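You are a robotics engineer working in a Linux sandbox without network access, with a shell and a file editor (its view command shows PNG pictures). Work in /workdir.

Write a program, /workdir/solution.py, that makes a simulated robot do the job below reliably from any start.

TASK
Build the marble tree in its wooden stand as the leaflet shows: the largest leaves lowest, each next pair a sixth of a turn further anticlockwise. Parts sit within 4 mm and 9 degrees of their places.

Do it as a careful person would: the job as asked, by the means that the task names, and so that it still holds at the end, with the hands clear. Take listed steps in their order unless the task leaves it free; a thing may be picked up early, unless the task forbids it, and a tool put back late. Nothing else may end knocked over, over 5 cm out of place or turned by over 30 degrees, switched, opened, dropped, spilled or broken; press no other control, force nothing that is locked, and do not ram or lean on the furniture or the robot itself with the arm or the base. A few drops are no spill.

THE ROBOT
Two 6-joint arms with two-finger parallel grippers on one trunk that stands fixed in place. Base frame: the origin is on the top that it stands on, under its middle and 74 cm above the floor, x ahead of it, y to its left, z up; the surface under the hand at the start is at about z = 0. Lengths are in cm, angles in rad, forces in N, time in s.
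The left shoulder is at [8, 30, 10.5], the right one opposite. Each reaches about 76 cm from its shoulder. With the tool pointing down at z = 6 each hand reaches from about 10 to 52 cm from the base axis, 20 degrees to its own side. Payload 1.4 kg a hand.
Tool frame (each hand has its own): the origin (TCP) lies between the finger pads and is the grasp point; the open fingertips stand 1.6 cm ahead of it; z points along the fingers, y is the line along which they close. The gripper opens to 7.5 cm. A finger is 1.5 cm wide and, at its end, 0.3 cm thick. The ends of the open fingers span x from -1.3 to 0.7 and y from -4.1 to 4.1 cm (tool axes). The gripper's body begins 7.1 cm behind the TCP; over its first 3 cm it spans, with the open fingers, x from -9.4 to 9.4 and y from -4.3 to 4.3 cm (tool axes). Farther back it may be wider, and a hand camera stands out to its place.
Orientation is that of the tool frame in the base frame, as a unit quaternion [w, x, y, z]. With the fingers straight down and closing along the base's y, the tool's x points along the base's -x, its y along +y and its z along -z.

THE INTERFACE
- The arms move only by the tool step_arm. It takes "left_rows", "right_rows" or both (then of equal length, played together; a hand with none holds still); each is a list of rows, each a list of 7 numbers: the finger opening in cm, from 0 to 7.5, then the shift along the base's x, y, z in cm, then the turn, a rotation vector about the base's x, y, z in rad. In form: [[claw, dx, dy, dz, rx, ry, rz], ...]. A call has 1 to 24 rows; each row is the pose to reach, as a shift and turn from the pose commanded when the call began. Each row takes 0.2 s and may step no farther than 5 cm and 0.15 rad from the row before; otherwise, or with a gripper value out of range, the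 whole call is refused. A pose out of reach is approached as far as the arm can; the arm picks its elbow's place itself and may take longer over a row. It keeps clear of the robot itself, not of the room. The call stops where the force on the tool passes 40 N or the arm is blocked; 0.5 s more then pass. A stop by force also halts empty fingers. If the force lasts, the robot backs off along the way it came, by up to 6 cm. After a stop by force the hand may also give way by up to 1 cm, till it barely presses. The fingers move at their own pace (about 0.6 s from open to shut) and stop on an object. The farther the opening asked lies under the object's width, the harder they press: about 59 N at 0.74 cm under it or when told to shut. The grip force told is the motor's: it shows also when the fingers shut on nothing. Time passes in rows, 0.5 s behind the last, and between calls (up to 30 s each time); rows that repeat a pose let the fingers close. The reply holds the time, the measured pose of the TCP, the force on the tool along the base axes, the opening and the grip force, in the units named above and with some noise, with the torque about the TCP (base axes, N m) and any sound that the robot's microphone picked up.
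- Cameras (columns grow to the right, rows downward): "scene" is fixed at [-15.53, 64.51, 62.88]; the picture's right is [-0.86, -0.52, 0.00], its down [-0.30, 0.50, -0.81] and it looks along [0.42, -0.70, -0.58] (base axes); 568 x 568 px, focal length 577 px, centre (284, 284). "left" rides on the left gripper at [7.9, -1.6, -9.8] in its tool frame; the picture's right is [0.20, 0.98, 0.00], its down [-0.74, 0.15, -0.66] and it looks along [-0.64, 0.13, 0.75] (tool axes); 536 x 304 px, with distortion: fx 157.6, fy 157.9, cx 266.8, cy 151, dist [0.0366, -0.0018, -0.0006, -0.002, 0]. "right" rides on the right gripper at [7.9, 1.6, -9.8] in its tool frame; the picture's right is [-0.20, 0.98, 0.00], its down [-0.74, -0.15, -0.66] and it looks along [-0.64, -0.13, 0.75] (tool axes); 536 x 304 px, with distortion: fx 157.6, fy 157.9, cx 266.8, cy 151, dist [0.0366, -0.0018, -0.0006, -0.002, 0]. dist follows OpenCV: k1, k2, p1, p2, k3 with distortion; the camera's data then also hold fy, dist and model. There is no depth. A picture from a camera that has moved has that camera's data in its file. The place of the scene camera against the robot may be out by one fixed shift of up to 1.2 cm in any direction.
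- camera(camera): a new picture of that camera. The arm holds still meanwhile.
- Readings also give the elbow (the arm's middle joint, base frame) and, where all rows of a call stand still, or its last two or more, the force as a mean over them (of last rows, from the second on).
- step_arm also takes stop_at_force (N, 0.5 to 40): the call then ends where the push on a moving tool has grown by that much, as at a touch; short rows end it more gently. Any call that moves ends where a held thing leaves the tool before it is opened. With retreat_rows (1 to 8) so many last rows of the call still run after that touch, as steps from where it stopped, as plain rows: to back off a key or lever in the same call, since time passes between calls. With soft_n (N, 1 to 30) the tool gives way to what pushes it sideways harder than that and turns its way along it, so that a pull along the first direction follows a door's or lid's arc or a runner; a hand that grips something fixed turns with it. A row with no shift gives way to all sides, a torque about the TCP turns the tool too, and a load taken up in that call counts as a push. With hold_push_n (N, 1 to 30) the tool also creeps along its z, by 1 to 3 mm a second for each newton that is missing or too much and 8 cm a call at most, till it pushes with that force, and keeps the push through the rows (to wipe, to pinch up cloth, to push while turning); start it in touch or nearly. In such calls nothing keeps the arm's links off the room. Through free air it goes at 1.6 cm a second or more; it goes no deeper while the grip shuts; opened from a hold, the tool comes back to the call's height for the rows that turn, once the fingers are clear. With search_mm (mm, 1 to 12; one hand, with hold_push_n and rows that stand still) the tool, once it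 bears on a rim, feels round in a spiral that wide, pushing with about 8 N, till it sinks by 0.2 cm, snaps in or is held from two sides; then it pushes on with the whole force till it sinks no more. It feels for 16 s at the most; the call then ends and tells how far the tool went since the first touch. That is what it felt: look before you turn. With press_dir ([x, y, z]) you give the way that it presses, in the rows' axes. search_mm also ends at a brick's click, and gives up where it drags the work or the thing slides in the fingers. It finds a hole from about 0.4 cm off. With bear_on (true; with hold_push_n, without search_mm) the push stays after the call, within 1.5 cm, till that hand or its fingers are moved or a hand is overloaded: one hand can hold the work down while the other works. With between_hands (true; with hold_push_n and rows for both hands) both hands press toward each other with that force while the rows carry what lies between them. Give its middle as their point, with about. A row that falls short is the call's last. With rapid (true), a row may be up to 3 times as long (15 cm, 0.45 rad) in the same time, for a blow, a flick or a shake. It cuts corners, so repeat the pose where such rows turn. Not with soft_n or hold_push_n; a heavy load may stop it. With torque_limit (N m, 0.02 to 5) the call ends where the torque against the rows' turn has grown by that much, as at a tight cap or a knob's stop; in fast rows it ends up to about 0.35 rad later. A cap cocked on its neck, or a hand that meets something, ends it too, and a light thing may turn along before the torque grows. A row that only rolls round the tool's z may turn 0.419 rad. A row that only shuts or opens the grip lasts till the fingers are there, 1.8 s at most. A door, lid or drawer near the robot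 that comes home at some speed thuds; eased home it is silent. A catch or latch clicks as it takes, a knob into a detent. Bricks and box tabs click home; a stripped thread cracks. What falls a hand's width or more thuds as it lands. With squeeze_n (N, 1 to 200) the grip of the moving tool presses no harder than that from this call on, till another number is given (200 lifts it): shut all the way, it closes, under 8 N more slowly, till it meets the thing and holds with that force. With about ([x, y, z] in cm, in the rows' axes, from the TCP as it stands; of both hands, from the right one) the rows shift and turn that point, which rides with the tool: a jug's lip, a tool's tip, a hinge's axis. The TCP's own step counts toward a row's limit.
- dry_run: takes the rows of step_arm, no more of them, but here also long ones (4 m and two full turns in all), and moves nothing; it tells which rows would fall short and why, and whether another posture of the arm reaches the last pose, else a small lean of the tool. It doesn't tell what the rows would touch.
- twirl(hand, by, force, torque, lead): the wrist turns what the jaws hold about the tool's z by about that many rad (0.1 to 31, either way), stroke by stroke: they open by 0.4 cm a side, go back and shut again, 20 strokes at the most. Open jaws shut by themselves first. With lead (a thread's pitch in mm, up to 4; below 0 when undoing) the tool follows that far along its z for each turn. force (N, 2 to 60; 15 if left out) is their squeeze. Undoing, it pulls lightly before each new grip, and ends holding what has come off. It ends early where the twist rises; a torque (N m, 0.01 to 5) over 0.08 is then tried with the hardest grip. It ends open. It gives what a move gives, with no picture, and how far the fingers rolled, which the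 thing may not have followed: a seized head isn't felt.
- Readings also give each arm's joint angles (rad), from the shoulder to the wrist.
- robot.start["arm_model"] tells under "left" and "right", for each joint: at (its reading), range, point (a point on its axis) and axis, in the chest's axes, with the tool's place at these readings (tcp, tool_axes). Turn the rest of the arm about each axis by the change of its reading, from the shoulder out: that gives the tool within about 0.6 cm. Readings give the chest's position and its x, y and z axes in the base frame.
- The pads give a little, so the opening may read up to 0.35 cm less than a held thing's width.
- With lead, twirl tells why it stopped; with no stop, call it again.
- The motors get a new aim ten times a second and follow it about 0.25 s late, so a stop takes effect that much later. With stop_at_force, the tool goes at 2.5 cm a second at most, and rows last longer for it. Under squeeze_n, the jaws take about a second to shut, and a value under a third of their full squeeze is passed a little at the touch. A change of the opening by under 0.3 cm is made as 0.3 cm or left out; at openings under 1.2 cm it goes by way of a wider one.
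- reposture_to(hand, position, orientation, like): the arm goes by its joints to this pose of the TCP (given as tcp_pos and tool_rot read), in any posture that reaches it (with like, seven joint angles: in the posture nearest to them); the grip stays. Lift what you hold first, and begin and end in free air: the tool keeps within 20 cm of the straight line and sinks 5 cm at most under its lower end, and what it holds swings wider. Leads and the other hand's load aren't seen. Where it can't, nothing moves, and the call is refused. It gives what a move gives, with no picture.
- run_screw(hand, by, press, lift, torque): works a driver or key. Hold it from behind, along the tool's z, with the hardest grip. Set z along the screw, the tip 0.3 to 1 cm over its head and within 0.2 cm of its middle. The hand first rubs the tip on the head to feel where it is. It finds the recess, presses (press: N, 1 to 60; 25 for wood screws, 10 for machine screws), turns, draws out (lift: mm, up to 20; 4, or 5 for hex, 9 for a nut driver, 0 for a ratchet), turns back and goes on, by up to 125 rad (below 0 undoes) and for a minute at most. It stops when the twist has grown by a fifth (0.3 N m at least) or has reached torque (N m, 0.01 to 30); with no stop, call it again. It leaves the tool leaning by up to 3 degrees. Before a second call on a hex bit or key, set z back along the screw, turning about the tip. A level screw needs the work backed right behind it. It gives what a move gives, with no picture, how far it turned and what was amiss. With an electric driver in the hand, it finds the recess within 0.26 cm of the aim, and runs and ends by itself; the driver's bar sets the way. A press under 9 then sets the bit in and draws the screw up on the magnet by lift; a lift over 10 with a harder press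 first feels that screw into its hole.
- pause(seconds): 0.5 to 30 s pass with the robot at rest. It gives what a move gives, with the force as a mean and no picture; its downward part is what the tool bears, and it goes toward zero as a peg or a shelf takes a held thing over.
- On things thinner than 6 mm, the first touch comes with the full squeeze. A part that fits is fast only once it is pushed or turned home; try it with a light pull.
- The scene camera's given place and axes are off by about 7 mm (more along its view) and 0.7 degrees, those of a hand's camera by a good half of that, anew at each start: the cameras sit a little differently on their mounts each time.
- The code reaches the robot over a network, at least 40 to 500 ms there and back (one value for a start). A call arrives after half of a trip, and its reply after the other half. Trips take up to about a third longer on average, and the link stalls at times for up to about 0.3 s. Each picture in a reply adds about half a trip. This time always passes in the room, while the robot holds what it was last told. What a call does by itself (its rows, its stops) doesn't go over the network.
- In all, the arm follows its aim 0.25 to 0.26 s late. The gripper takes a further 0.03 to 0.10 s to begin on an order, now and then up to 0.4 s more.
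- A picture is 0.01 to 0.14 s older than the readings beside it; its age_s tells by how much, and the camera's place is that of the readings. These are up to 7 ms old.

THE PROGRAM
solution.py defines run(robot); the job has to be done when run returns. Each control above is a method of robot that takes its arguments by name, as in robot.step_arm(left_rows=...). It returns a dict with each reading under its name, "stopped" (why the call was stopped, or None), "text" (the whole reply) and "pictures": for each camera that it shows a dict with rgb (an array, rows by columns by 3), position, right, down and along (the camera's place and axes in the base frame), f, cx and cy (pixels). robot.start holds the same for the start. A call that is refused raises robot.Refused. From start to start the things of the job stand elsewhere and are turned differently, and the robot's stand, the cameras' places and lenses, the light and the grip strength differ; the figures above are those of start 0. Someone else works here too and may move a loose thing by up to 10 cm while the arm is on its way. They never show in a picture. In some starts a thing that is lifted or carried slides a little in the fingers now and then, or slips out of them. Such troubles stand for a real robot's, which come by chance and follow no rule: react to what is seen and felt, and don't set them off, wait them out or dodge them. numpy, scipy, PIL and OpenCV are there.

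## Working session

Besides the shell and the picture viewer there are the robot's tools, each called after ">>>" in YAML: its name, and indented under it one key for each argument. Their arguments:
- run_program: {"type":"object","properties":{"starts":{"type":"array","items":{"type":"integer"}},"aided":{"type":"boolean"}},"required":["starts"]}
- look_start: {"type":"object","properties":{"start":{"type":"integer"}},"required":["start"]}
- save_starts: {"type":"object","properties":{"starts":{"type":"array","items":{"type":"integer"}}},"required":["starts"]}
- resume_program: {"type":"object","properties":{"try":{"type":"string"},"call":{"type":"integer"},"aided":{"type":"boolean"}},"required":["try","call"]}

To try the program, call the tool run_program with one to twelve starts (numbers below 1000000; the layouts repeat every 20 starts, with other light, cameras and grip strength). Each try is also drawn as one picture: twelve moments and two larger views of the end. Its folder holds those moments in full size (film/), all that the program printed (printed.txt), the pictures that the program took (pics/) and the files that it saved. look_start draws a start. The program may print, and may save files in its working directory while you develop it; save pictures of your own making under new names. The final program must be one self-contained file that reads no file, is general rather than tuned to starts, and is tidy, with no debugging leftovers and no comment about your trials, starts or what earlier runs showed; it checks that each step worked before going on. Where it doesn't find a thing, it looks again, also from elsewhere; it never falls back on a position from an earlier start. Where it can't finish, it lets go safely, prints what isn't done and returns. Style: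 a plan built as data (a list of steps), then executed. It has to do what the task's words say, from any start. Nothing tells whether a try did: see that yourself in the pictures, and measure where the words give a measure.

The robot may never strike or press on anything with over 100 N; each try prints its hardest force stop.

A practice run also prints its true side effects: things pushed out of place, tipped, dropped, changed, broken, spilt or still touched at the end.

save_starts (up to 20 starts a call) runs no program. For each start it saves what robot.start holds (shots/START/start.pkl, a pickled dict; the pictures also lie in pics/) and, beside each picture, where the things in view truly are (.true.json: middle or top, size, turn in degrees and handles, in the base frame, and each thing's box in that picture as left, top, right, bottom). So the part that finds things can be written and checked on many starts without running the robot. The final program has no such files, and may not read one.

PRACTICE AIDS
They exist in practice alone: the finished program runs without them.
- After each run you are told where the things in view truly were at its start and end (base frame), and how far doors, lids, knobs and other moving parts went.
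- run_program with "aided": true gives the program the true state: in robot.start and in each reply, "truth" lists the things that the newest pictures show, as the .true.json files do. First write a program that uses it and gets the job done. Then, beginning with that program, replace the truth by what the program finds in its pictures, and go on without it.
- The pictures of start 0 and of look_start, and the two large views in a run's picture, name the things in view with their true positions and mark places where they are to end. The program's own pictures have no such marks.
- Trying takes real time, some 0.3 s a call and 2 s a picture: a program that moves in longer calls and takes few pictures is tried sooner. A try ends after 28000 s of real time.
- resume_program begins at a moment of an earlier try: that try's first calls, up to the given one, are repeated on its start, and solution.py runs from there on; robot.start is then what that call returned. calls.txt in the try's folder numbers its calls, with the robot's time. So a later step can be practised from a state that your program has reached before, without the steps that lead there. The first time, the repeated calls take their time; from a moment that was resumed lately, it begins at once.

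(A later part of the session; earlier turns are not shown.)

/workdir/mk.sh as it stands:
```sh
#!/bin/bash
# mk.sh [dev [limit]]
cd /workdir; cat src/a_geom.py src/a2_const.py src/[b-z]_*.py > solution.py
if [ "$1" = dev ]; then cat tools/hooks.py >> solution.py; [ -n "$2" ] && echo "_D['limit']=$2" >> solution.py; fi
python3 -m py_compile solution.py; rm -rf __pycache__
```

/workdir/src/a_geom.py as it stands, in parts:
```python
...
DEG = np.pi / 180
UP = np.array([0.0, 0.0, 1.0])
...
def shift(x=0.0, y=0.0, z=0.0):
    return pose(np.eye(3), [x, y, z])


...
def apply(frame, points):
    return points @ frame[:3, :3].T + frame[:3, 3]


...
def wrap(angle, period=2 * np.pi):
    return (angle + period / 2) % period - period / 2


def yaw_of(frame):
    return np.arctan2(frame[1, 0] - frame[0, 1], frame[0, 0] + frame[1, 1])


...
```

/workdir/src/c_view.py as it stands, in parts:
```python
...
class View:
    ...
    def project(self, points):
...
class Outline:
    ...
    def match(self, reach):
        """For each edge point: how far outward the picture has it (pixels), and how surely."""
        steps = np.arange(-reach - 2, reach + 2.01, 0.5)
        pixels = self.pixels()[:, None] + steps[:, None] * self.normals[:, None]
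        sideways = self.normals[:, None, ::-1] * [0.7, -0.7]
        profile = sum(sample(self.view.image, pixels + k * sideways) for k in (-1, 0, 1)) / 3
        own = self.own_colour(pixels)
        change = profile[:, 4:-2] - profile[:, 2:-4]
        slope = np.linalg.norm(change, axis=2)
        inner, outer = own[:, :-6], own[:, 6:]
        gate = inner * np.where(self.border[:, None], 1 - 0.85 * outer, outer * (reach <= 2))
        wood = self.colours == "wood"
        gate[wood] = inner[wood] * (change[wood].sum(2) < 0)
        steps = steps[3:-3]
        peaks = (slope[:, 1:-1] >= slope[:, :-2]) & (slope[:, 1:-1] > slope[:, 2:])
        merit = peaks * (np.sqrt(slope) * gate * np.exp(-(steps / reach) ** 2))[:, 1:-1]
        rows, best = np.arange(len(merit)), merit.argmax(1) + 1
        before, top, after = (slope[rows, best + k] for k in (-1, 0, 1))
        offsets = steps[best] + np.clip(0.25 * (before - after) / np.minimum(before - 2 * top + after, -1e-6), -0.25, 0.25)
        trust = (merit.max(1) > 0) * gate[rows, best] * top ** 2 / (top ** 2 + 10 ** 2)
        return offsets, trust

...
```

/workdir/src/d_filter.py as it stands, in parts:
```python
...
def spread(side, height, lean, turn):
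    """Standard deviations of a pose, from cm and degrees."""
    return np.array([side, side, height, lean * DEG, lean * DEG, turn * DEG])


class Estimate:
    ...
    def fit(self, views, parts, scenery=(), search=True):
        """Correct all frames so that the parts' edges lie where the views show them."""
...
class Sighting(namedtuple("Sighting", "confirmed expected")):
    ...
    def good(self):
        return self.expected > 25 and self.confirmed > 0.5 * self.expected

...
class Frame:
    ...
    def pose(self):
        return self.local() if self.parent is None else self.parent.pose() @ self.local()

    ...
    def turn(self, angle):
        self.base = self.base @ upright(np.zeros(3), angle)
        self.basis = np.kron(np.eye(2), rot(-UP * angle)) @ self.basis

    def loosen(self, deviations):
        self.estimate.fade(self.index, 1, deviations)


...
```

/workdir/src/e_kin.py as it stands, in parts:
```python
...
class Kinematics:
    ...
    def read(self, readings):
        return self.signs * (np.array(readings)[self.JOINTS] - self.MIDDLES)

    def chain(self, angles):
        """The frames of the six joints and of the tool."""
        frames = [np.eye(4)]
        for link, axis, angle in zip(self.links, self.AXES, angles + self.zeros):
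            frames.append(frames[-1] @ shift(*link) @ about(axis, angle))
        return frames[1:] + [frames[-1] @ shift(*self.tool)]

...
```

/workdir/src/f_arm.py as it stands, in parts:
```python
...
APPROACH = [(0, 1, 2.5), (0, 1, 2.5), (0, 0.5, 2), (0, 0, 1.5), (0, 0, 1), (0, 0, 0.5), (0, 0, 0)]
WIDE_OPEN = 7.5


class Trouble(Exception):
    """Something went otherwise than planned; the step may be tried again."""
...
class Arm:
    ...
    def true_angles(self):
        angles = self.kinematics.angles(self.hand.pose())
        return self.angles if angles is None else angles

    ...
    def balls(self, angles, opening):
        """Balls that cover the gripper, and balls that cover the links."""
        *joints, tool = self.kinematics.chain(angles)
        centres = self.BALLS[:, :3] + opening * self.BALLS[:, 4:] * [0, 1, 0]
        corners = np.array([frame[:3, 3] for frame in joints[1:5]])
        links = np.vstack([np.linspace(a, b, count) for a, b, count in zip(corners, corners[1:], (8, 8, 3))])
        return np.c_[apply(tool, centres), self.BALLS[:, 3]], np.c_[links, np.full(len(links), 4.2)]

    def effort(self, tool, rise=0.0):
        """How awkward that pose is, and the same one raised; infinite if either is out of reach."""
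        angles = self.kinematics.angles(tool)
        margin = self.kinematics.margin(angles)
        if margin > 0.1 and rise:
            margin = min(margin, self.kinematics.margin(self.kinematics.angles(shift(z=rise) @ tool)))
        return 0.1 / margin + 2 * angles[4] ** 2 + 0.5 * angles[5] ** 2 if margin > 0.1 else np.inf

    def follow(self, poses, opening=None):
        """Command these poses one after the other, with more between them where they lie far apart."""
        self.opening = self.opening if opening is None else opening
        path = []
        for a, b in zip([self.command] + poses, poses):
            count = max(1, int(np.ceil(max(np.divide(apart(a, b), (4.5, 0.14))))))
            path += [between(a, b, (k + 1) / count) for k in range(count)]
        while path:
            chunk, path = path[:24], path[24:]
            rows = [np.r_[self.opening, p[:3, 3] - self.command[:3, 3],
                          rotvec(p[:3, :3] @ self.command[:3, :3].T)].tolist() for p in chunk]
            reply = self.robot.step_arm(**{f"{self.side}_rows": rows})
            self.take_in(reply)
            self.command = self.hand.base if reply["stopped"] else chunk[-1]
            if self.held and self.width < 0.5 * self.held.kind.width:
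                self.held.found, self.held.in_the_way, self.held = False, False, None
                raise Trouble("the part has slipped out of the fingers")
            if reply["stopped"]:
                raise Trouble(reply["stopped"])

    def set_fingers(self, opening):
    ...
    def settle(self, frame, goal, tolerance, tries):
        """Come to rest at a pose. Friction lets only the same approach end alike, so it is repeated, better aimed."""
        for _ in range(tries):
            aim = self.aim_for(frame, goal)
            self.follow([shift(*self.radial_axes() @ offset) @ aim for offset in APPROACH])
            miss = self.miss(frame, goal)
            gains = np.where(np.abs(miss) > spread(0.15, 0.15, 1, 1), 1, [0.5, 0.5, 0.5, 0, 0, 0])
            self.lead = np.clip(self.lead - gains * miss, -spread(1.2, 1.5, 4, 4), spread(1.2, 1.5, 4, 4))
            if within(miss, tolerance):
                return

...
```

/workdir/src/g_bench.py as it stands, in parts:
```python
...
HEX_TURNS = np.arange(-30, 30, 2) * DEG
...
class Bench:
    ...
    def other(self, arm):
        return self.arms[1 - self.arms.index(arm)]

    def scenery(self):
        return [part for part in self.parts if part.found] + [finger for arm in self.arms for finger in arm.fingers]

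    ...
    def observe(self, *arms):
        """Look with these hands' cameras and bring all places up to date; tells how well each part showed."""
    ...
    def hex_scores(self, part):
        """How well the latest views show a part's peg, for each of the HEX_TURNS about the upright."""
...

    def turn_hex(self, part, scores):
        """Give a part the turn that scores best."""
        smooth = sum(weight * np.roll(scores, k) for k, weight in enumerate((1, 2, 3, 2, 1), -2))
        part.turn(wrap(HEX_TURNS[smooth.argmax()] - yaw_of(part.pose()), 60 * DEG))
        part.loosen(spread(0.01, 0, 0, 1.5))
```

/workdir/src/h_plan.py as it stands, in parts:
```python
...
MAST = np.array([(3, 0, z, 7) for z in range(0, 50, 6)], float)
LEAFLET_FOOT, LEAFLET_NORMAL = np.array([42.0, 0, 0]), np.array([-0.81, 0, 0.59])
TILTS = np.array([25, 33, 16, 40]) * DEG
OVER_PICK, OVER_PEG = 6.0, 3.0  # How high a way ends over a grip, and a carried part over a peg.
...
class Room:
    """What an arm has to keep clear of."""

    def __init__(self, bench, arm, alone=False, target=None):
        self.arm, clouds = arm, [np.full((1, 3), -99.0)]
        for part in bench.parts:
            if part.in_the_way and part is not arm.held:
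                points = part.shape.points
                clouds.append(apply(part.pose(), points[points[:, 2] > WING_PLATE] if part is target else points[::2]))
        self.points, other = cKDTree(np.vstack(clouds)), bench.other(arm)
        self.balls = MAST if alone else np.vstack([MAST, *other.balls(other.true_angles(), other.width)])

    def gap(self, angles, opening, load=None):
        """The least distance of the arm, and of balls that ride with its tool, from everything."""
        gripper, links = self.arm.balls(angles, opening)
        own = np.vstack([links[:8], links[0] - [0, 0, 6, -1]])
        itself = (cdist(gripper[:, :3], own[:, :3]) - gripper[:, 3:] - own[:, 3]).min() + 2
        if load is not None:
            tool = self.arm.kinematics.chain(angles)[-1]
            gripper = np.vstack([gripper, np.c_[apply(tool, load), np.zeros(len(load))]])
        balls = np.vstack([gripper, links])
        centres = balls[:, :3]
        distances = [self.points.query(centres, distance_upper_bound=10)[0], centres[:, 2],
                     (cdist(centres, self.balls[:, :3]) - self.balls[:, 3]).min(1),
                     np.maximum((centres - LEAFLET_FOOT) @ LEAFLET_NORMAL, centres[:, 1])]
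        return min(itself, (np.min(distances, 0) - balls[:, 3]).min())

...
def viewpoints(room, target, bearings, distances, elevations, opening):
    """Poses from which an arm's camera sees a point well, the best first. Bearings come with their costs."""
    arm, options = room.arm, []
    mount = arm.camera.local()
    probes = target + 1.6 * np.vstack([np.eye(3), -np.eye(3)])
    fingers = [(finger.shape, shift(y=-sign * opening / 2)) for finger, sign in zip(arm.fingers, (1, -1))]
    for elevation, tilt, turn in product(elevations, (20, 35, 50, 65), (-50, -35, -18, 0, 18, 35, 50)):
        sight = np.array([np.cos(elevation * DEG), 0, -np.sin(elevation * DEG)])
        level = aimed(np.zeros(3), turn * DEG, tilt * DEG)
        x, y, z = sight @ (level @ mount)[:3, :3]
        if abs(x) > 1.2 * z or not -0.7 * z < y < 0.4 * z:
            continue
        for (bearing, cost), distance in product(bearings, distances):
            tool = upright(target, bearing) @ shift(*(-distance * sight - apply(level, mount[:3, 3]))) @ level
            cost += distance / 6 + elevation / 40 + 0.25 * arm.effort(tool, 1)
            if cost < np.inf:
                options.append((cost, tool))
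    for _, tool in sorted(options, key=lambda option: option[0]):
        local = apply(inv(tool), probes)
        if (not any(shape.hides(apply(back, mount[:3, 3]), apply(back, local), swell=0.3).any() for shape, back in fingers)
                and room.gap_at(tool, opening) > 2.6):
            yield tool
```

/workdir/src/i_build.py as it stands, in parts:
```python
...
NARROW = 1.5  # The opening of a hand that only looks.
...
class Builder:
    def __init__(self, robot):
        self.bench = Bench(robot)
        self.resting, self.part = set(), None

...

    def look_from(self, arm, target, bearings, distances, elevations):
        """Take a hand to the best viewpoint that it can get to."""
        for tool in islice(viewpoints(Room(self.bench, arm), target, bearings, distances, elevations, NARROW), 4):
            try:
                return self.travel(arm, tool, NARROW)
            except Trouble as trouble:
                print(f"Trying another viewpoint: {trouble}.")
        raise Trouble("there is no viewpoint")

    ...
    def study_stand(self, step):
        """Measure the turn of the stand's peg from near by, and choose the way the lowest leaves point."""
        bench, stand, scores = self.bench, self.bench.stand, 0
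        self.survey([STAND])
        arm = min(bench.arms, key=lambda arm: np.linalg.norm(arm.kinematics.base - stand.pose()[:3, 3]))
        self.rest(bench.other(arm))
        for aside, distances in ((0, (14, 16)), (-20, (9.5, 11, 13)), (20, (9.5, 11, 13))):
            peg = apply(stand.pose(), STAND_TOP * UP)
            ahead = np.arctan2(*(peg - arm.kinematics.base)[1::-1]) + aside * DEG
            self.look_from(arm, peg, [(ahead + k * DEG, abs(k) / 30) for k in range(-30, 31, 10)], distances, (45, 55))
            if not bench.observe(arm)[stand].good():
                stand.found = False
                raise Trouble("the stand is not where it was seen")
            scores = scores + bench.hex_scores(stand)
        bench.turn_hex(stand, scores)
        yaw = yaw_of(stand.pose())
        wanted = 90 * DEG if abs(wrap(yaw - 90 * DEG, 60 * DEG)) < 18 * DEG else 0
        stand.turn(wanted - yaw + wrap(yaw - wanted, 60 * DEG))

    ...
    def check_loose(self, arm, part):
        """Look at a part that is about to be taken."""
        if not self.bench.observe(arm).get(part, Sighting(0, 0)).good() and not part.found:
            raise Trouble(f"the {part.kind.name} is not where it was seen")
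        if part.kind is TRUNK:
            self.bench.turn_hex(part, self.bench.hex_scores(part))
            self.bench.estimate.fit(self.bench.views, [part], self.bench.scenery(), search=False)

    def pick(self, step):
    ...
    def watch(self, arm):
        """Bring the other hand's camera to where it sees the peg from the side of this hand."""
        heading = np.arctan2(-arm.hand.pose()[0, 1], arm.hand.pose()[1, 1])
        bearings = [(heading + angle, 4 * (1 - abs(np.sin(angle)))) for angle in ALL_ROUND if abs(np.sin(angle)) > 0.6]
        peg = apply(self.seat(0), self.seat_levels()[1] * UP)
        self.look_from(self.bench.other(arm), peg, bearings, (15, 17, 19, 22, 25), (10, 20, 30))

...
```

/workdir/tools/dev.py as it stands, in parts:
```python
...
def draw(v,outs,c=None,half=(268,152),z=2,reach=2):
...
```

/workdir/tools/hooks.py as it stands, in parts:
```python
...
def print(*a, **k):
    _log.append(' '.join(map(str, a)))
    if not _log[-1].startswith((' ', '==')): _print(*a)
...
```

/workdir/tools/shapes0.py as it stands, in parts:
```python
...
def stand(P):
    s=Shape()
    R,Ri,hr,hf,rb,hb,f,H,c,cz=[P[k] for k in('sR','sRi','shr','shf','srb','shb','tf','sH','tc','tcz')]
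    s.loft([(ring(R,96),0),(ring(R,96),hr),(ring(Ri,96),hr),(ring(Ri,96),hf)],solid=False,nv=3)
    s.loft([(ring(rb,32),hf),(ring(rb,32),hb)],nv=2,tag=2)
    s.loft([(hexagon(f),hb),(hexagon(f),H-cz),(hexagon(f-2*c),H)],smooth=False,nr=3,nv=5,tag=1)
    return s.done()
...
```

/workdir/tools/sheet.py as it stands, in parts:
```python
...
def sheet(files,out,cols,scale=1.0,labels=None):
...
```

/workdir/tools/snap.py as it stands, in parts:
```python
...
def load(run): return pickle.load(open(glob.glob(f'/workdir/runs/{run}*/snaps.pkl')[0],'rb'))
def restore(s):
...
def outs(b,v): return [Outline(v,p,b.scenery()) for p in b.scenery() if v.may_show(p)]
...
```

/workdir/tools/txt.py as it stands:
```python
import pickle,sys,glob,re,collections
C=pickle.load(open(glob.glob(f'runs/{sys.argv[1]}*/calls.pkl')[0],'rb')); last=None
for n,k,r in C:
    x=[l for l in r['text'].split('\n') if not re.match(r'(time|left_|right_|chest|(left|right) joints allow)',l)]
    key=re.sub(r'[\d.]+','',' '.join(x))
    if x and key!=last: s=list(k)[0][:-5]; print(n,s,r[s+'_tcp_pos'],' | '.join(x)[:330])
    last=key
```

```bash
cd /workdir && python3 - <<'E'
import re
def sub(f,a,b,n=1):
    s=open(f).read(); assert s.count(a)>=1,(f,a); open(f,'w').write(s.replace(a,b) if n==0 else s.replace(a,b,n))
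sub('src/f_arm.py','''WIDE_OPEN = 7.5
''','''WIDE_OPEN = 7.5
# The robot stops a hand when one of these balls (x, y, z, radius) meets the axis of the arm's own foot.
GUARD, FOOT_HEIGHT = np.array([(9.24, 1.56, -9.23, 7.56), (0, 5.6, -4.84, 7.19), (0, -5.6, -4.84, 7.19)]), 9.3
''')
sub('src/f_arm.py','''    def effort(self, tool, rise=0.0):
        """How awkward that pose is, and the same one raised; infinite if either is out of reach."""
        angles = self.kinematics.angles(tool)
        margin = self.kinematics.margin(angles)
        if margin > 0.1 and rise:
            margin = min(margin, self.kinematics.margin(self.kinematics.angles(shift(z=rise) @ tool)))
        return 0.1 / margin + 2 * angles[4] ** 2 + 0.5 * angles[5] ** 2 if margin > 0.1 else np.inf
''','''    def leeway(self, angles):
        """How far the hand stays from where the robot would stop it near the arm's own foot."""
        tool = self.kinematics.chain(angles - self.estimate.mean[self.hand.index[:6]])[-1]
        centres = apply(tool, GUARD[:, :3] * [1, 1 if self.side == "right" else -1, 1]) - self.kinematics.base
        centres[:, 2] = np.maximum(centres[:, 2] - FOOT_HEIGHT, 0)
        return (np.linalg.norm(centres, axis=1) - GUARD[:, 3]).min()

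    def effort(self, tool, rise=0.0):
        """How awkward that pose is, and the same one raised; infinite if either is out of reach."""
        margin, postures = np.inf, [self.kinematics.angles(shift(z=z) @ tool) for z in {rise, 0}]
        for angles in postures:
            margin = min(margin, self.kinematics.margin(angles))
            if margin > 0.1:
                margin = min(margin, 0.12 * self.leeway(angles) if self.leeway(angles) < 4 else 1)
        return 0.1 / margin + 2 * angles[4] ** 2 + 0.5 * angles[5] ** 2 if margin > 0.1 else np.inf
''')
sub('src/f_arm.py','''            self.command = self.hand.base if reply["stopped"] else chunk[-1]
''','''            fell_short = "out of reach" in reply["text"]
            self.command = self.hand.base if reply["stopped"] or fell_short else chunk[-1]
''')
sub('src/f_arm.py','''            if reply["stopped"]:
                raise Trouble(reply["stopped"])
''','''            if reply["stopped"] or fell_short:
                raise Trouble(reply["stopped"] or "the arm fell short")
''')
sub('src/f_arm.py','-spread(1.2, 1.5, 4, 4), spread(1.2, 1.5, 4, 4))','-LEAD_LIMIT, LEAD_LIMIT)')
sub('src/f_arm.py','WIDE_OPEN = 7.5\n','LEAD_LIMIT = spread(2, 2, 5, 5)\nWIDE_OPEN = 7.5\n')
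sub('src/h_plan.py','''        own = np.vstack([links[:8], links[0] - [0, 0, 6, -1]])
        itself = (cdist(gripper[:, :3], own[:, :3]) - gripper[:, 3:] - own[:, 3]).min() + 2
''','''        itself = min((cdist(gripper[:, :3], links[:8, :3]) - gripper[:, 3:] - links[:8, 3]).min() + 2,
                     3 * self.arm.leeway(angles))
''')
sub('src/h_plan.py','TILTS = np.array([25, 33, 16, 40]) * DEG','TILTS = np.array([25, 33, 16, 40, 8, 0]) * DEG')
sub('src/h_plan.py','''def __init__(self, bench, arm, alone=False, target=None):''','''def __init__(self, bench, arm, alone=False, target=None, sinks=0.0):''')
sub('src/h_plan.py','''        self.balls = MAST if alone else np.vstack([MAST, *other.balls(other.true_angles(), other.width)])
''','''        balls = np.vstack(other.balls(other.true_angles(), other.width))
        self.balls = np.vstack([MAST] + [balls] * (not alone) + [balls - [0, 0, sinks, 0]] * (sinks > 0))
''')
sub('src/h_plan.py','''        if abs(x) > 1.2 * z or not -0.7 * z < y < 0.4 * z:''','''        if abs(x) > 1.0 * z or not -0.6 * z < y < 0.35 * z:''')
sub('src/h_plan.py','''cost += distance / 6 + elevation / 40 + 0.25 * arm.effort(tool, 1)''','''cost += distance / 6 + elevation / 40 + 0.25 * arm.effort(tool) + 0.5 * (x / z) ** 2''')
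sub('src/i_build.py','''    def look_from(self, arm, target, bearings, distances, elevations):
        """Take a hand to the best viewpoint that it can get to."""
        for tool in islice(viewpoints(Room(self.bench, arm), target, bearings, distances, elevations, NARROW), 4):''','''    def look_from(self, arm, target, bearings, distances, elevations, sinks=0.0):
        """Take a hand to the best viewpoint that it can get to, leaving room for the other one to sink."""
        room = Room(self.bench, arm, sinks=sinks)
        for tool in islice(viewpoints(room, target, bearings, distances, elevations, NARROW), 4):''')
sub('src/i_build.py','(15, 17, 19, 22, 25), (10, 20, 30))','(15, 17, 19, 22, 25), (10, 20, 30), OVER_PEG + 1)')
sub('src/i_build.py','''            if not bench.observe(arm)[stand].good():
                stand.found = False
                raise Trouble("the stand is not where it was seen")
            scores = scores + bench.hex_scores(stand)
        bench.turn_hex(stand, scores)
''','''            if not bench.observe(arm)[stand].good():
                stand.found = False
                raise Trouble("the stand is not where it was seen")
            scores = bench.find_turn(stand, scores)
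''')
sub('src/i_build.py','''            self.bench.turn_hex(part, self.bench.hex_scores(part))
            self.bench.estimate.fit(self.bench.views, [part], self.bench.scenery(), search=False)
''','''            self.bench.find_turn(part)
''')
s=open('src/g_bench.py').read()
s=s[:s.index('    def turn_hex')]+'''    def find_turn(self, part, earlier=0):
        """Give a part the turn that its peg shows, in the latest views and by earlier scores; returns the scores."""
        for _ in range(2):
            scores = earlier + self.hex_scores(part)
            smooth = sum(weight * np.roll(scores, k) for k, weight in enumerate((1, 2, 3, 2, 1), -2))
            part.turn(wrap(HEX_TURNS[smooth.argmax()] - yaw_of(part.pose()), 60 * DEG))
            part.loosen(spread(0.05, 0, 0, 1.5))
            self.estimate.fit(self.views, [part], self.scenery(), search=False)
        return scores
'''
open('src/g_bench.py','w').write(s)
sub('src/c_view.py','''gate = inner * np.where(self.border[:, None], 1 - 0.85 * outer, outer * (reach <= 2))''','''gate = inner * np.where(self.border[:, None], 1 - (0.85 if reach > 2 else 0.6) * outer, outer * (reach <= 2))''')
E
sed -i 's/for z in {rise, 0}\]/for z in ((rise, 0) if rise else (0,))]/' src/f_arm.py
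time python3 tools/p1.py
```

```text
0 [28.9 -9.1]  r0.9/25 r0.5/25 r1.0/25 l1.0/25 r1.0/25 l0.3/25 r1.4/25 r0.7/33 r1.6/25 r1.3/25 r1.8/25 l0.8/33 r1.0/25 1.3
1 [27.6 -9.1]  r0.7/25 r0.5/25 r0.8/25 l1.0/25 r0.9/25 l0.3/25 r0.9/25 r0.6/25 r1.4/25 r1.3/25 r1.6/25 l0.8/33 r1.0/25 1.2
2 [28.  -7.6]  r0.7/25 l0.5/25 r0.8/25 l1.0/25 r0.9/25 l0.3/25 r0.9/25 l0.6/25 r1.0/25 r1.3/25 r1.3/25 l0.7/33 r1.0/25 1.3
3 [29.4 -8.3]  r0.9/25 r0.5/25 r0.9/25 l0.9/25 r0.9/25 l0.3/25 r1.0/25 r0.7/25 r1.5/25 r1.3/25 r1.7/25 l0.8/33 r1.0/25 1.2
4 [28.8 -7.7]  r0.8/25 l0.7/25 r0.9/25 l1.2/25 r1.0/25 l1.3/25 r1.1/25 l0.9/25 r1.2/25 r0.8/25 r1.4/25 l1.9/33 r1.0/25 1.2
5 [ 24.6 -13.8]  r0.9/25 r0.5/25 r1.1/25 l1.7/25 r1.2/25 l0.4/25 r1.6/25 r0.5/25 r2.2/16 r1.3/25 --- r1.6/33 r1.1/33 1.2
6 [32.3 -9. ]  r0.8/25 l0.5/25 r0.9/25 l1.2/25 r1.1/25 l0.3/25 r1.4/25 r0.6/25 r1.5/25 r1.3/25 r1.7/25 l1.3/33 r1.0/33 1.2
7 [32.2 -6.8]  r0.8/25 l0.4/25 r0.9/25 l1.2/25 r1.0/25 l0.3/25 r1.3/25 l0.6/25 r1.4/25 r1.7/25 r1.6/25 l0.8/33 r1.0/33 1.2
8 [ 34.1 -10.7]  r0.9/25 l0.6/25 r0.9/25 l1.1/25 r1.1/25 l0.6/33 r1.2/25 r0.7/25 r1.3/25 r1.1/25 r1.6/25 l1.4/40 r1.0/33 1.3
9 [30.  -3.4]  r0.9/25 l0.6/25 r0.9/25 l0.8/25 r1.0/25 l0.3/25 r1.1/25 l0.7/25 r1.3/25 l1.4/25 r1.5/25 l0.7/33 r1.0/33 1.2
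10 [21.5 -8.4]  r1.0/25 l0.7/25 r1.1/25 r4.6/40 r1.1/25 l1.3/25 r1.5/25 l0.8/25 r1.7/25 l0.7/25 r2.0/25 l2.3/33 r1.1/33 1.3
11 [28.7 -7.2]  r0.8/25 r0.5/25 r0.9/25 l1.0/25 r1.0/25 l0.3/25 r1.2/25 r0.6/25 r1.3/25 r1.2/25 r1.5/25 l0.7/33 r1.0/25 1.3
12 [32.  -9.6]  r0.7/25 l0.6/25 r0.7/25 l0.9/25 r0.8/25 l1.5/25 r0.9/25 l1.1/33 r1.1/25 l0.8/33 r1.4/25 l2.8/40 r1.0/33 1.3
13 [28.6 -8.6]  r0.7/25 l0.5/25 r0.7/25 l1.1/25 r0.8/25 l1.2/25 r1.0/25 l0.8/25 r1.4/25 l0.8/33 r1.5/25 l2.2/33 r1.0/25 1.3
14 [30.1 -8.3]  r0.7/25 l0.6/25 r0.9/25 --- r1.0/25 l1.4/25 r1.0/25 l0.9/25 r1.2/25 r0.7/25 r1.4/25 l2.0/33 r1.0/25 1.2
15 [33.8 -7.8]  r0.7/25 l0.7/25 r0.8/25 l1.5/25 r0.9/25 l1.3/25 r1.1/25 l1.2/25 r1.2/25 r0.8/25 r1.4/25 l2.4/33 r1.0/33 1.3
16 [23.2  2. ]  l0.8/25 l0.7/25 r0.8/25 l1.1/25 r0.8/25 l0.3/25 r0.9/25 l0.8/25 r1.1/25 l1.1/25 r1.4/25 l0.6/25 r1.0/33 1.3
17 [ 22.  -13.6]  r0.9/25 l0.5/25 r0.9/25 l1.3/25 r0.8/25 l0.3/25 r1.3/25 r0.7/25 r1.4/25 r1.6/25 ??? l1.0/33 r1.1/33 1.1
18 [29.2  3.1]  r0.8/25 l0.5/25 r0.8/25 l0.9/25 r0.8/25 l0.3/25 r1.0/25 l0.5/25 r1.1/25 l1.5/25 r1.4/25 l0.6/25 r1.0/33 1.2
19 [ 29.5 -20.5]  r0.9/25 r0.5/25 r0.9/25 r1.1/25 r1.0/25 r1.1/33 r1.1/25 r0.5/25 r1.2/25 r1.2/25 r1.6/25 r1.2/33 r1.1/33 1.4
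real	0m25.222s
user	0m25.336s
sys	0m0.072s
```

```bash
cd /workdir && ./mk.sh dev 6
```

```text
(no output)
```

>>> run_program:
  starts: [1]
  aided: true

```text
start 1: the program ran to its end; ended at 201 s after 134 calls; force stops 0; side effects: none; picture: runs/015_start1/film.png
truly, at the start (base frame, cm): tree stand middle [27.6, -9.1, 1.4], turned -94.0 degrees; trunk piece middle [26.3, -27.4, 2.3], turned -84.0 degrees; purple leaf pair middle [29.7, 13.9, 1.0], turned -95.0 degrees; trunk piece middle [26.4, -33.6, 2.3], turned -103.0 degrees; blue leaf pair middle [22.4, 26.9, 1.0], turned -88.0 degrees; trunk piece middle [26.5, -39.8, 2.3], turned -67.0 degrees; green leaf pair middle [37.8, 27.0, 1.0], turned -97.0 degrees; trunk piece middle [32.5, -27.3, 2.3], turned -80.0 degrees; yellow leaf pair middle [37.3, 11.8, 1.0], turned -86.0 degrees; trunk piece middle [32.6, -33.5, 2.3], turned -95.0 degrees; orange leaf pair middle [21.9, 11.7, 1.0], turned -99.0 degrees; trunk piece middle [32.7, -39.7, 2.3], turned -72.0 degrees; red leaf pair middle [30.2, 29.0, 1.0], turned -84.0 degrees; pink bud middle [38.8, -33.4, 2.5], turned -79.0 degrees; trunk tray middle [32.6, -33.5, 0.5], turned -89.0 degrees; leaf tray middle [29.9, 19.9, 0.5], turned -92.0 degrees
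truly, at the end (base frame, cm): tree stand middle [27.6, -9.1, 1.4], turned -94.0 degrees; trunk piece middle [27.6, -9.1, 6.0], turned -93.0 degrees; purple leaf pair middle [27.6, -9.1, 3.6], turned -93.0 degrees; trunk piece middle [27.6, -9.1, 3.4], turned -33.0 degrees; blue leaf pair middle [27.6, -9.1, 6.2], turned 148.0 degrees; trunk piece middle [26.5, -39.8, 2.3], turned -67.0 degrees; green leaf pair middle [37.8, 27.0, 1.0], turned -97.0 degrees; trunk piece middle [32.5, -27.3, 2.3], turned -80.0 degrees; yellow leaf pair middle [37.3, 11.8, 1.0], turned -86.0 degrees; trunk piece middle [32.6, -33.5, 2.3], turned -95.0 degrees; orange leaf pair middle [21.9, 11.7, 1.0], turned -99.0 degrees; trunk piece middle [32.7, -39.7, 2.3], turned -72.0 degrees; red leaf pair middle [30.2, 29.1, 1.0], turned -84.0 degrees; pink bud middle [38.8, -33.4, 2.5], turned -79.0 degrees; trunk tray middle [32.6, -33.5, 0.5], turned -89.0 degrees; leaf tray middle [29.9, 20.0, 0.5], turned -92.0 degrees
Trouble: the tree does not show where it was.
Trying another viewpoint: the arm fell short.
Trying another viewpoint: the arm fell short.
Trying another viewpoint: the arm fell short.
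```

```bash
cd /workdir && cut -c1-200 runs/015_start1/debug.txt | sed 's/ lead .*F / F /' | head -150; python3 tools/txt.py 015
```

```text
== find_parts None call0 t=None real=0
  look#0 call3 l pur0.99 blu0.97 gre0.96 yel0.95 ora0.87 red0.96 tru?0.14
      pur[ 0.9  -0.98  0.02  1.43] blu[ 0.49 -0.95 -0.    1.48] gre[ 0.78 -0.63  0.01  1.56] yel[ 1.21 -0.86  0.    2.27] ora[ 0.85 -1.02 -0.02  1.38] red[ 0.51 -0.71 -0.01  1.43]
  look#1 call6 r sta0.73 bud1.00 tru0.82 tru0.88 tru0.92 tru0.86 tru0.77 tru0.83
      sta[  0.49  -0.35  -0.05 -26.  ] pur[ 0.9  -0.98  0.02  1.43] blu[ 0.49 -0.95 -0.    1.48] gre[ 0.78 -0.63  0.01  1.56] yel[ 1.21 -0.86  0.    2.27] ora[ 0.85 -1.02 -0.02  1.38] red[ 0.51 -0.71 
== study_stand None call6 t=9.1 real=13
  look#2 call8 r sta0.97 pur0.99 yel0.59 ora0.66
      sta[  1.08  -0.38  -0.04 -26.07] pur[ 0.75 -0.65  0.02  0.81] blu[ 0.53 -0.58 -0.    1.02] gre[ 0.74 -0.39  0.    1.02] yel[ 1.03 -0.61 -0.02  1.61] ora[ 0.76 -0.62 -0.02  0.86] red[ 0.52 -0.41 
  look#3 call10 r sta0.86 pur0.98 blu0.95 yel0.51 ora0.63
      sta[ 1.08 -0.43 -0.04  2.72] pur[ 0.79 -0.49  0.    0.87] blu[ 0.56 -0.44 -0.    1.08] gre[ 0.73 -0.23  0.    1.07] yel[ 1.05 -0.43 -0.03  1.56] ora[ 0.81 -0.47 -0.02  0.96] red[ 0.53 -0.25 -0.0
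  look#4 call12 r sta0.96 pur0.92 yel0.60 ora0.58
      sta[ 1.05 -0.41 -0.04  1.43] pur[ 0.8  -0.46  0.    0.8 ] blu[ 0.59 -0.4   0.    1.  ] gre[ 0.76 -0.2   0.    0.99] yel[ 1.05 -0.41 -0.03  1.47] ora[ 0.82 -0.43 -0.02  0.85] red[ 0.56 -0.22 -0.0
== add trunk piece call12 t=16.3 real=24
  move right cost 0.88 at [ 27.89 -34.24   0.4 ] tilt 25 heading -30
  look#5 call14 r bud0.89 tru0.73 tru0.83 tru0.90 tru0.88 tru0.87 tru0.54
      ABS [  1.31  -0.53  -0.05 -12.36   0.24   0.  ]
  move right cost 1.14 at [ 27.71 -34.09   0.41] tilt 25 heading -30
    settle call16 miss [ 0.03  0.04 -0.07] [-0.41 -0.09 -0.3 ] F [-0.4, 0.8, 0.8] w 2.96
  look#6 call17 r sta0.45 tru0.83 tru0.89 tru0.87 tru0.58 tru0.62
      ABS [ 1.29 -0.51 -0.06  0.41  0.43  0.  ]
    settle call18 miss [-0.01  0.   -0.04] [-0.26 -0.18 -0.09] F [-0.2, 0.2, 0.1] w 2.96
    grasp call19 miss [ 0.05 -0.02 -0.06] [-0.17 -0.04 -0.06] F [-0.7, 0.5, 0.7] w 2.96
    settle call24 miss [-0.03 -0.03 -0.01] [-0.15 -0.11 -0.33] F [0.2, 0.6, 0.4] w 1.1
  look#7 call26 lr sta0.54 pur0.98 yel0.73 ora0.51 tru0.95 tru0.46 tru0.50
      REL [ 0.07 -0.01 -0.07 -2.3 ] lean [1.93 1.  ] host [1.66 0.3  0.  ]
    settle call27 miss [0.05 0.06 0.09] [-0.32 -0.28 -0.37] F [0.1, -0.1, 1.2] w 1.1
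    settle call28 miss [ 0.03 -0.02  0.01] [-0.34 -0.39 -0.38] F [-0.6, 0.7, 0.2] w 1.1
  look#8 call30 lr sta0.50 pur0.97 yel0.73 ora0.57 tru0.88 tru0.53 tru0.52
      REL [ 0.1  -0.03 -0.04 -2.44] lean [0.89 1.  ] host [1.72 0.28 0.  ]
Trouble: the tree does not show where it was.
    settle call33 miss [ 0.01  0.02 -0.02] [-0.18 -0.25 -0.39] F [-0.1, 0.1, 0.0] w 1.1
  look#9 call35 lr sta0.63 pur0.88 yel0.65 ora0.62 tru0.94 tru0.51 tru0.52
      REL [ 0.05 -0.02 -0.03 -2.17] lean [0.58 1.  ] host [1.79 0.26 0.  ]
    settle call36 miss [-0.02 -0.    0.02] [-0.13 -0.31 -0.17] F [0.2, 0.4, 0.6] w 1.1
  look#10 call38 lr sta0.63 pur0.87 yel0.72 ora0.64 tru0.78 tru0.50 tru0.56
      REL [ 0.05 -0.04 -0.04 -2.11] lean [0.67 1.  ] host [1.77 0.25 0.  ]
    line_up call38 miss [-0.04  0.    0.01] [-0.04 -0.42 -0.11] F [0.2, 0.4, 0.6] w 1.1
    go call39 miss [ 0.06  0.03 -0.04] [-0.14 -0.29 -0.02] F [-0.2, 0.2, -0.1] w 1.1
    go call40 miss [ 0.08 -0.02 -0.11] [-0.23 -0.25 -0.19] F [-1.0, -1.0, 1.4] w 1.1
  look#11 call44 lr sta0.57 pur0.56 yel0.68 ora0.63 tru0.91 tru0.40 tru0.46
      REL [-0.01 -0.03 -0.17 -2.1 ] lean [0.37 0.  ] host [2.02 0.33 0.  ]
== add purple leaf pair call44 t=60.8 real=92
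  move right cost 0.49 at [30.29 13.74  0.39] tilt 25 heading -45
  look#12 call47 r sta0.52 pur0.95 blu0.96 gre1.00 yel0.93 ora0.49 red0.95
      ABS [ 0.6  -0.12 -0.    0.91  0.02  0.  ]
  move right cost 0.49 at [30.3  13.78  0.4 ] tilt 25 heading -45
    settle call48 miss [0.04 0.21 0.49] [-0.27 -0.54  0.04] F [-0.8, -1.0, 0.9] w 3.8
  look#13 call49 r pur0.95 blu0.95 gre1.00 yel0.85 ora0.76 red0.95
      ABS [ 0.59 -0.1  -0.    0.89  0.07  0.  ]
    settle call50 miss [ 0.1  -0.11 -0.03] [-0.41 -0.8  -0.22] F [0.4, -0.1, 0.8] w 3.8
    settle call51 miss [-0.02  0.11 -0.14] [-0.28 -0.48 -0.21] F [0.2, -0.1, 0.4] w 3.8
    grasp call52 miss [ 0.15 -0.04  0.5 ] [-0.3  -1.2  -0.13] F [0.3, -0.4, 3.3] w 3.8
    settle call58 miss [-0.14 -0.19 -0.55] [-0.07  0.2  -0.23] F [0.8, 0.4, 0.5] w 2.64
  look#14 call60 lr sta0.77 pur0.80 yel0.81 ora0.66 tru0.78 tru0.54 tru0.57
      REL [ 0.04 -0.02 -0.06  0.78] lean [0.39 1.  ] host [0.14 0.24 0.  ]
    settle call61 miss [-0.06  0.01 -0.  ] [-0.15  0.27 -0.35] F [0.0, 0.2, 1.2] w 2.64
    settle call62 miss [-0.03 -0.03  0.03] [-0.32  0.07 -0.47] F [0.1, -0.3, 0.6] w 2.64
  look#15 call64 lr sta0.75 pur0.78 yel0.71 ora0.80 tru0.87 tru0.59 tru0.58
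      REL [0.1  0.06 0.04 0.78] lean [0.19 0.  ] host [0.1  0.22 0.  ]
    line_up call64 miss [-0.03 -0.03  0.04] [-0.15  0.13 -0.33] F [0.1, -0.3, 0.6] w 2.64
    go call65 miss [ 0.01 -0.02  1.23] [-0.13 -0.14 -0.34] F [0.6, 0.3, 0.8] w 2.64
    go call66 miss [ 0.05  0.02 -0.03] [-0.13 -0.15 -0.34] F [-0.4, -0.4, 0.2] w 2.64
  look#16 call70 lr sta0.83 pur0.86 yel0.52 ora0.82 tru0.73 tru0.60 tru0.63
      REL [ 0.02 -0.06  0.04 -0.06] lean [0.31 0.  ] host [1.36 0.16 0.  ]
== add trunk piece call70 t=98.9 real=150
  move right cost 1.18 at [ 27.31 -27.66   0.37] tilt 25 heading -30
  look#17 call73 r sta1.00 bud0.93 tru0.76 tru0.89 tru0.64
      ABS [ 1.04 -0.24 -0.09 15.13  0.76  0.  ]
  move right cost 1.40 at [ 27.33 -27.65   0.36] tilt 25 heading 90
    settle call75 miss [ 0.07 -0.08  0.12] [-0.64 -0.38 -0.08] F [-0.4, 0.6, 0.5] w 2.96
  look#18 call76 r sta0.36 pur0.52 bud0.80 tru0.72 tru0.37 tru0.60
      ABS [ 1.06 -0.24 -0.1  -1.98  0.81  0.  ]
    settle call77 miss [0.03 0.01 0.03] [-0.01 -0.38  0.12] F [0.5, 0.3, 0.6] w 2.96
    grasp call78 miss [ 0.    0.05 -0.01] [-0.03 -0.42  0.28] F [-0.3, -1.0, 0.1] w 2.96
    settle call83 miss [0.03 0.1  0.12] [-0.24 -0.18 -0.17] F [0.1, 0.7, 0.4] w 1.1
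  look#19 call85 lr sta0.78 pur0.84 yel0.81 ora0.84 tru0.64 tru0.89 tru0.60
      REL [ 0.1   0.01  0.09 -2.01] lean [2.84 0.  ] host [1.54 0.22 0.  ]
    settle call86 miss [0.02 0.04 0.02] [-0.08 -0.3  -0.09] F [0.5, -0.4, 0.1] w 1.1
  look#20 call88 lr sta0.77 pur0.81 yel0.88 ora0.76 tru0.59 tru0.87 tru0.50
      REL [ 0.05  0.05  0.08 -1.86] lean [0.3 2. ] host [1.51 0.31 0.  ]
    line_up call88 miss [-0.    0.08  0.03] [-0.01 -0.27  0.15] F [0.5, -0.4, 0.1] w 1.1
    settle call89 miss [-0.06  0.03  0.02] [-0.15 -0.2  -0.3 ] F [0.3, -0.3, 0.2] w 1.1
    settle call90 miss [ 0.06 -0.06  0.04] [-0.17 -0.31 -0.32] F [-0.3, 0.1, -0.2] w 1.1
    settle call91 miss [ 0.03 -0.08 -0.06] [-0.3  -0.4  -0.34] F [-0.6, 0.3, 0.4] w 1.1
    settle call92 miss [-0.05  0.05 -0.06] [-0.25 -0.18 -0.32] F [0.4, 0.4, 0.3] w 1.1
    settle call93 miss [-0.02  0.04 -0.03] [-0.25 -0.18 -0.32] F [-0.3, 0.6, -0.3] w 1.1
  look#21 call95 lr sta0.69 pur0.63 yel0.43 ora0.70 tru0.46 tru0.76 tru0.53
      REL [ 0.02  0.    0.11 -2.31] lean [0.17 2.  ] host [1.48 0.34 0.  ]
    line_up call95 miss [ 0.02 -0.   -0.04] [-0.22 -0.31 -0.3 ] F [-0.3, 0.6, -0.3] w 1.1
    go call96 miss [ 0.11  0.   -0.  ] [-0.17 -0.67 -0.33] F [-0.9, 0.2, 0.9] w 1.1
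    go call97 miss [ 0.11  0.   -0.  ] [-0.17 -0.67 -0.33] F [-0.6, -0.2, 1.8] w 1.1
  look#22 call101 lr sta0.76 pur0.81 yel0.90 ora0.66 tru0.58 tru0.85 tru0.41
      REL [-0.05 -0.03  0.11 -0.34] lean [0.49 0.  ] host [0.99 0.45 0.  ]
== add blue leaf pair call101 t=146.8 real=220
  move left cost 1.03 at [22.62 26.93  0.37] tilt 25 heading -60
  look#23 call104 l blu0.92 gre0.88 yel0.92 red0.96
      ABS [ 0.09  0.05 -0.03  1.37  0.05  0.  ]
  move left cost 1.03 at [22.49 26.95  0.37] tilt 25 heading -60
    settle call105 miss [-0.01 -0.06 -0.12] [-0.44 -0.17 -0.08] F [-0.5, -0.3, 0.6] w 3.84
  look#24 call106 l blu0.92 gre0.94 yel0.55 ora0.60 red1.00
      ABS [ 0.04  0.07 -0.04  1.42  0.07  0.  ]
    settle call107 miss [-0.04 -0.03 -0.14] [-0.45 -0.41 -0.04] F [-0.4, 0.0, 0.2] w 3.84
    grasp call108 miss [ 0.4  -0.01  0.41] [-0.35 -1.24  0.1 ] F [-1.7, 0.3, 4.7] w 3.82
Trying another viewpoint: the arm fell short.
Trying another viewpoint: the arm fell short.
Trying another viewpoint: the arm fell short.
    settle call117 miss [-0.13  0.17 -0.38] [-0.21  0.45  0.1 ] F [0.4, -0.8, 0.0] w 2.7
  look#25 call119 lr sta0.79 pur0.81 blu0.91 ora?0.35 bud0.88 tru0.60 tru0.82 tru?0.26
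      REL [-0.03  0.07  0.03 -0.32] lean [1.41 1.  ] host [1.04 0.41 0.  ]
    settle call120 miss [ 0.01  0.01 -0.36] [0.06 0.73 0.18] F [0.1, -1.6, -0.1] w 2.7
    settle call121 miss [-0.03 -0.04  0.18] [-0.1   0.91  0.12] F [0.0, -0.2, 0.7] w 2.7
    settle call122 miss [-0.03  0.    0.09] [-0.05  0.78 -0.02] F [0.0, -0.9, -0.1] w 2.7
  look#26 call124 lr sta0.74 pur0.82 blu0.88 bud0.89 tru0.64 tru0.82 tru?0.30
      REL [-0.04  0.01  0.05 -1.08] lean [1.4 1. ] host [1.11 0.37 0.  ]
    line_up call124 miss [0.01 0.06 0.15] [0.22 1.09 0.11] F [0.0, -0.9, -0.1] w 2.7
    settle call125 miss [ 0.03 -0.04 -0.14] [-0.1   0.88  0.16] F [1.3, -1.2, 0.5] w 2.7
    settle call126 miss [ 0.05  0.03 -0.06] [-0.18  0.83 -0.02] F [1.4, -2.7, 0.7] w 2.7
  look#27 call128 lr sta0.73 pur0.79 blu0.88 bud0.88 tru0.66 tru0.83 tru?0.29
      REL [ 0.03  0.06  0.02 -1.23] lean [1.3 1. ] host [1.16 0.34 0.  ]
    line_up call128 miss [ 0.04  0.01 -0.08] [-0.09  0.98  0.01] F [1.4, -2.7, 0.7] w 2.7
    go call129 miss [-0.03 -0.08  1.13] [-0.03  1.08 -0.01] F [0.2, -0.2, 0.4] w 2.7
    go call130 miss [-0.04 -0.09  0.06] [-0.    0.92 -0.08] F [0.9, -0.9, -0.4] w 2.7
  look#28 call134 lr sta0.76 pur0.72 blu0.86 bud0.95 tru0.97 tru0.80 tru0.65
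      REL [-0.02  0.01 -0.08 -1.15] lean [0.41 0.  ] host [1.92 0.34 0.  ]
113 right [22.67, -22.73, 5.29] right hand out of reach, approached as far as the arm can: row 6 (row 6: the arm would meet the other arm; short by 1.4 cm and 0.017 rad)
```

View /workdir/runs/015_start1/film.png

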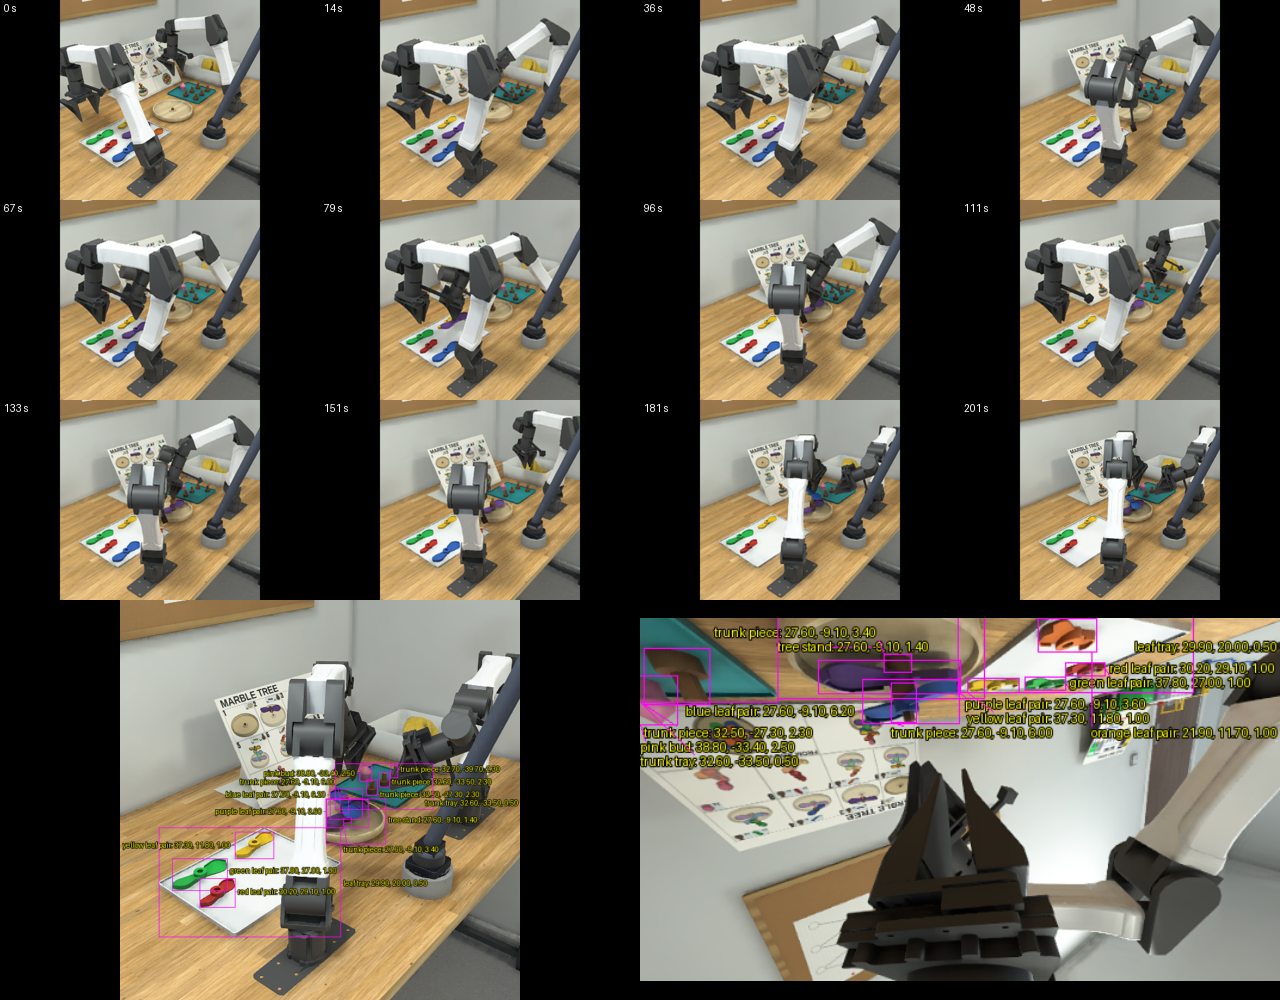

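```bash
cd /workdir && cat > tools/s2.py <<'E'
from snap import *
S=load('015'); ims=[]
for i,c in ((13,'purple'),(24,'blue'),(14,'purple'),(25,'blue')):
    b,arms,T=restore(S[i]); s=b.observe(*arms); p=[p for p in b.parts if p.colour==c][0]
    for v in b.views:
        ims.append(draw(v,[] if i in (13,24) else [o for o in outs(b,v) if o.part is p],v.project(apply(p.pose(),UP*.6)),(64,40),5))
sheet(ims,'view/a.png',2)
C=pickle.load(open('runs/015_start1/calls.pkl','rb'))
for n,k,r in C:
    if 112<=n<=116:
        print(n,list(k),len(list(k.values())[0]),r['left_tcp_pos'],r['right_tcp_pos'],r['text'].split('\n')[-1][:200])
        a=[b.arms[0].kinematics.read(r['left_joint angles']),b.arms[1].kinematics.read(r['right_joint angles'])]
        L=np.vstack(b.arms[0].balls(a[0],2.7)); R=np.vstack(b.arms[1].balls(a[1],1.5))
        D=cdist(L[:,:3],R[:,:3])-L[:,3:]-R[:,3]; i,j=np.unravel_index(D.argmin(),D.shape); print(D.min(),L[i],R[j],a[1]/DEG)
E
python3 tools/s2.py
```

```text
112 ['left_rows'] 20 [27.34, -9.91, 16.01] [24.78, -34.62, 17.66] chest axes: [[1.0, 0.0, 0.0], [0.0, 1.0, 0.0], [0.0, 0.0, 1.0]]
13.231790228903584 [ 23.99 -13.36  26.09   2.7 ] [ 25.36 -31.91  24.98   2.7 ] [-15.13 -14.09 104.22  81.3   -1.48  -0.52]
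113 ['right_rows'] 7 [27.33, -9.92, 16.03] [22.67, -22.73, 5.29] chest axes: [[1.0, 0.0, 0.0], [0.0, 1.0, 0.0], [0.0, 0.0, 1.0]]
2.781810147007752 [ 23.91 -13.39  26.09   2.7 ] [ 21.83 -22.85  26.08   4.2 ] [ 24.29 -22.57 138.2   51.51   8.09  29.11]
114 ['right_rows'] 17 [27.34, -9.93, 16.03] [22.6, -22.7, 5.22] chest axes: [[1.0, 0.0, 0.0], [0.0, 1.0, 0.0], [0.0, 0.0, 1.0]]
2.724779351637981 [ 23.91 -13.39  26.09   2.7 ] [ 21.61 -22.74  26.02   4.2 ] [ 24.92 -22.98 138.6   51.22   8.61  29.39]
115 ['right_rows'] 8 [27.33, -9.94, 16.04] [21.06, -21.67, 8.12] chest axes: [[1.0, 0.0, 0.0], [0.0, 1.0, 0.0], [0.0, 0.0, 1.0]]
4.139939083417235 [ 23.92 -13.41  26.16   2.7 ] [ 18.01 -22.67  25.03   4.2 ] [ 31.4  -36.5  139.69  56.61  13.71  48.41]
116 ['right_rows'] 14 [27.33, -9.96, 16.06] [15.87, -11.4, 14.06] chest axes: [[1.0, 0.0, 0.0], [0.0, 1.0, 0.0], [0.0, 0.0, 1.0]]
3.77616475652556 [ 23.93 -13.44  26.07   2.7 ] [ 14.99 -14.88  24.62   2.7 ] [ 95.11 -46.93 143.93  44.    52.72  41.31]
```

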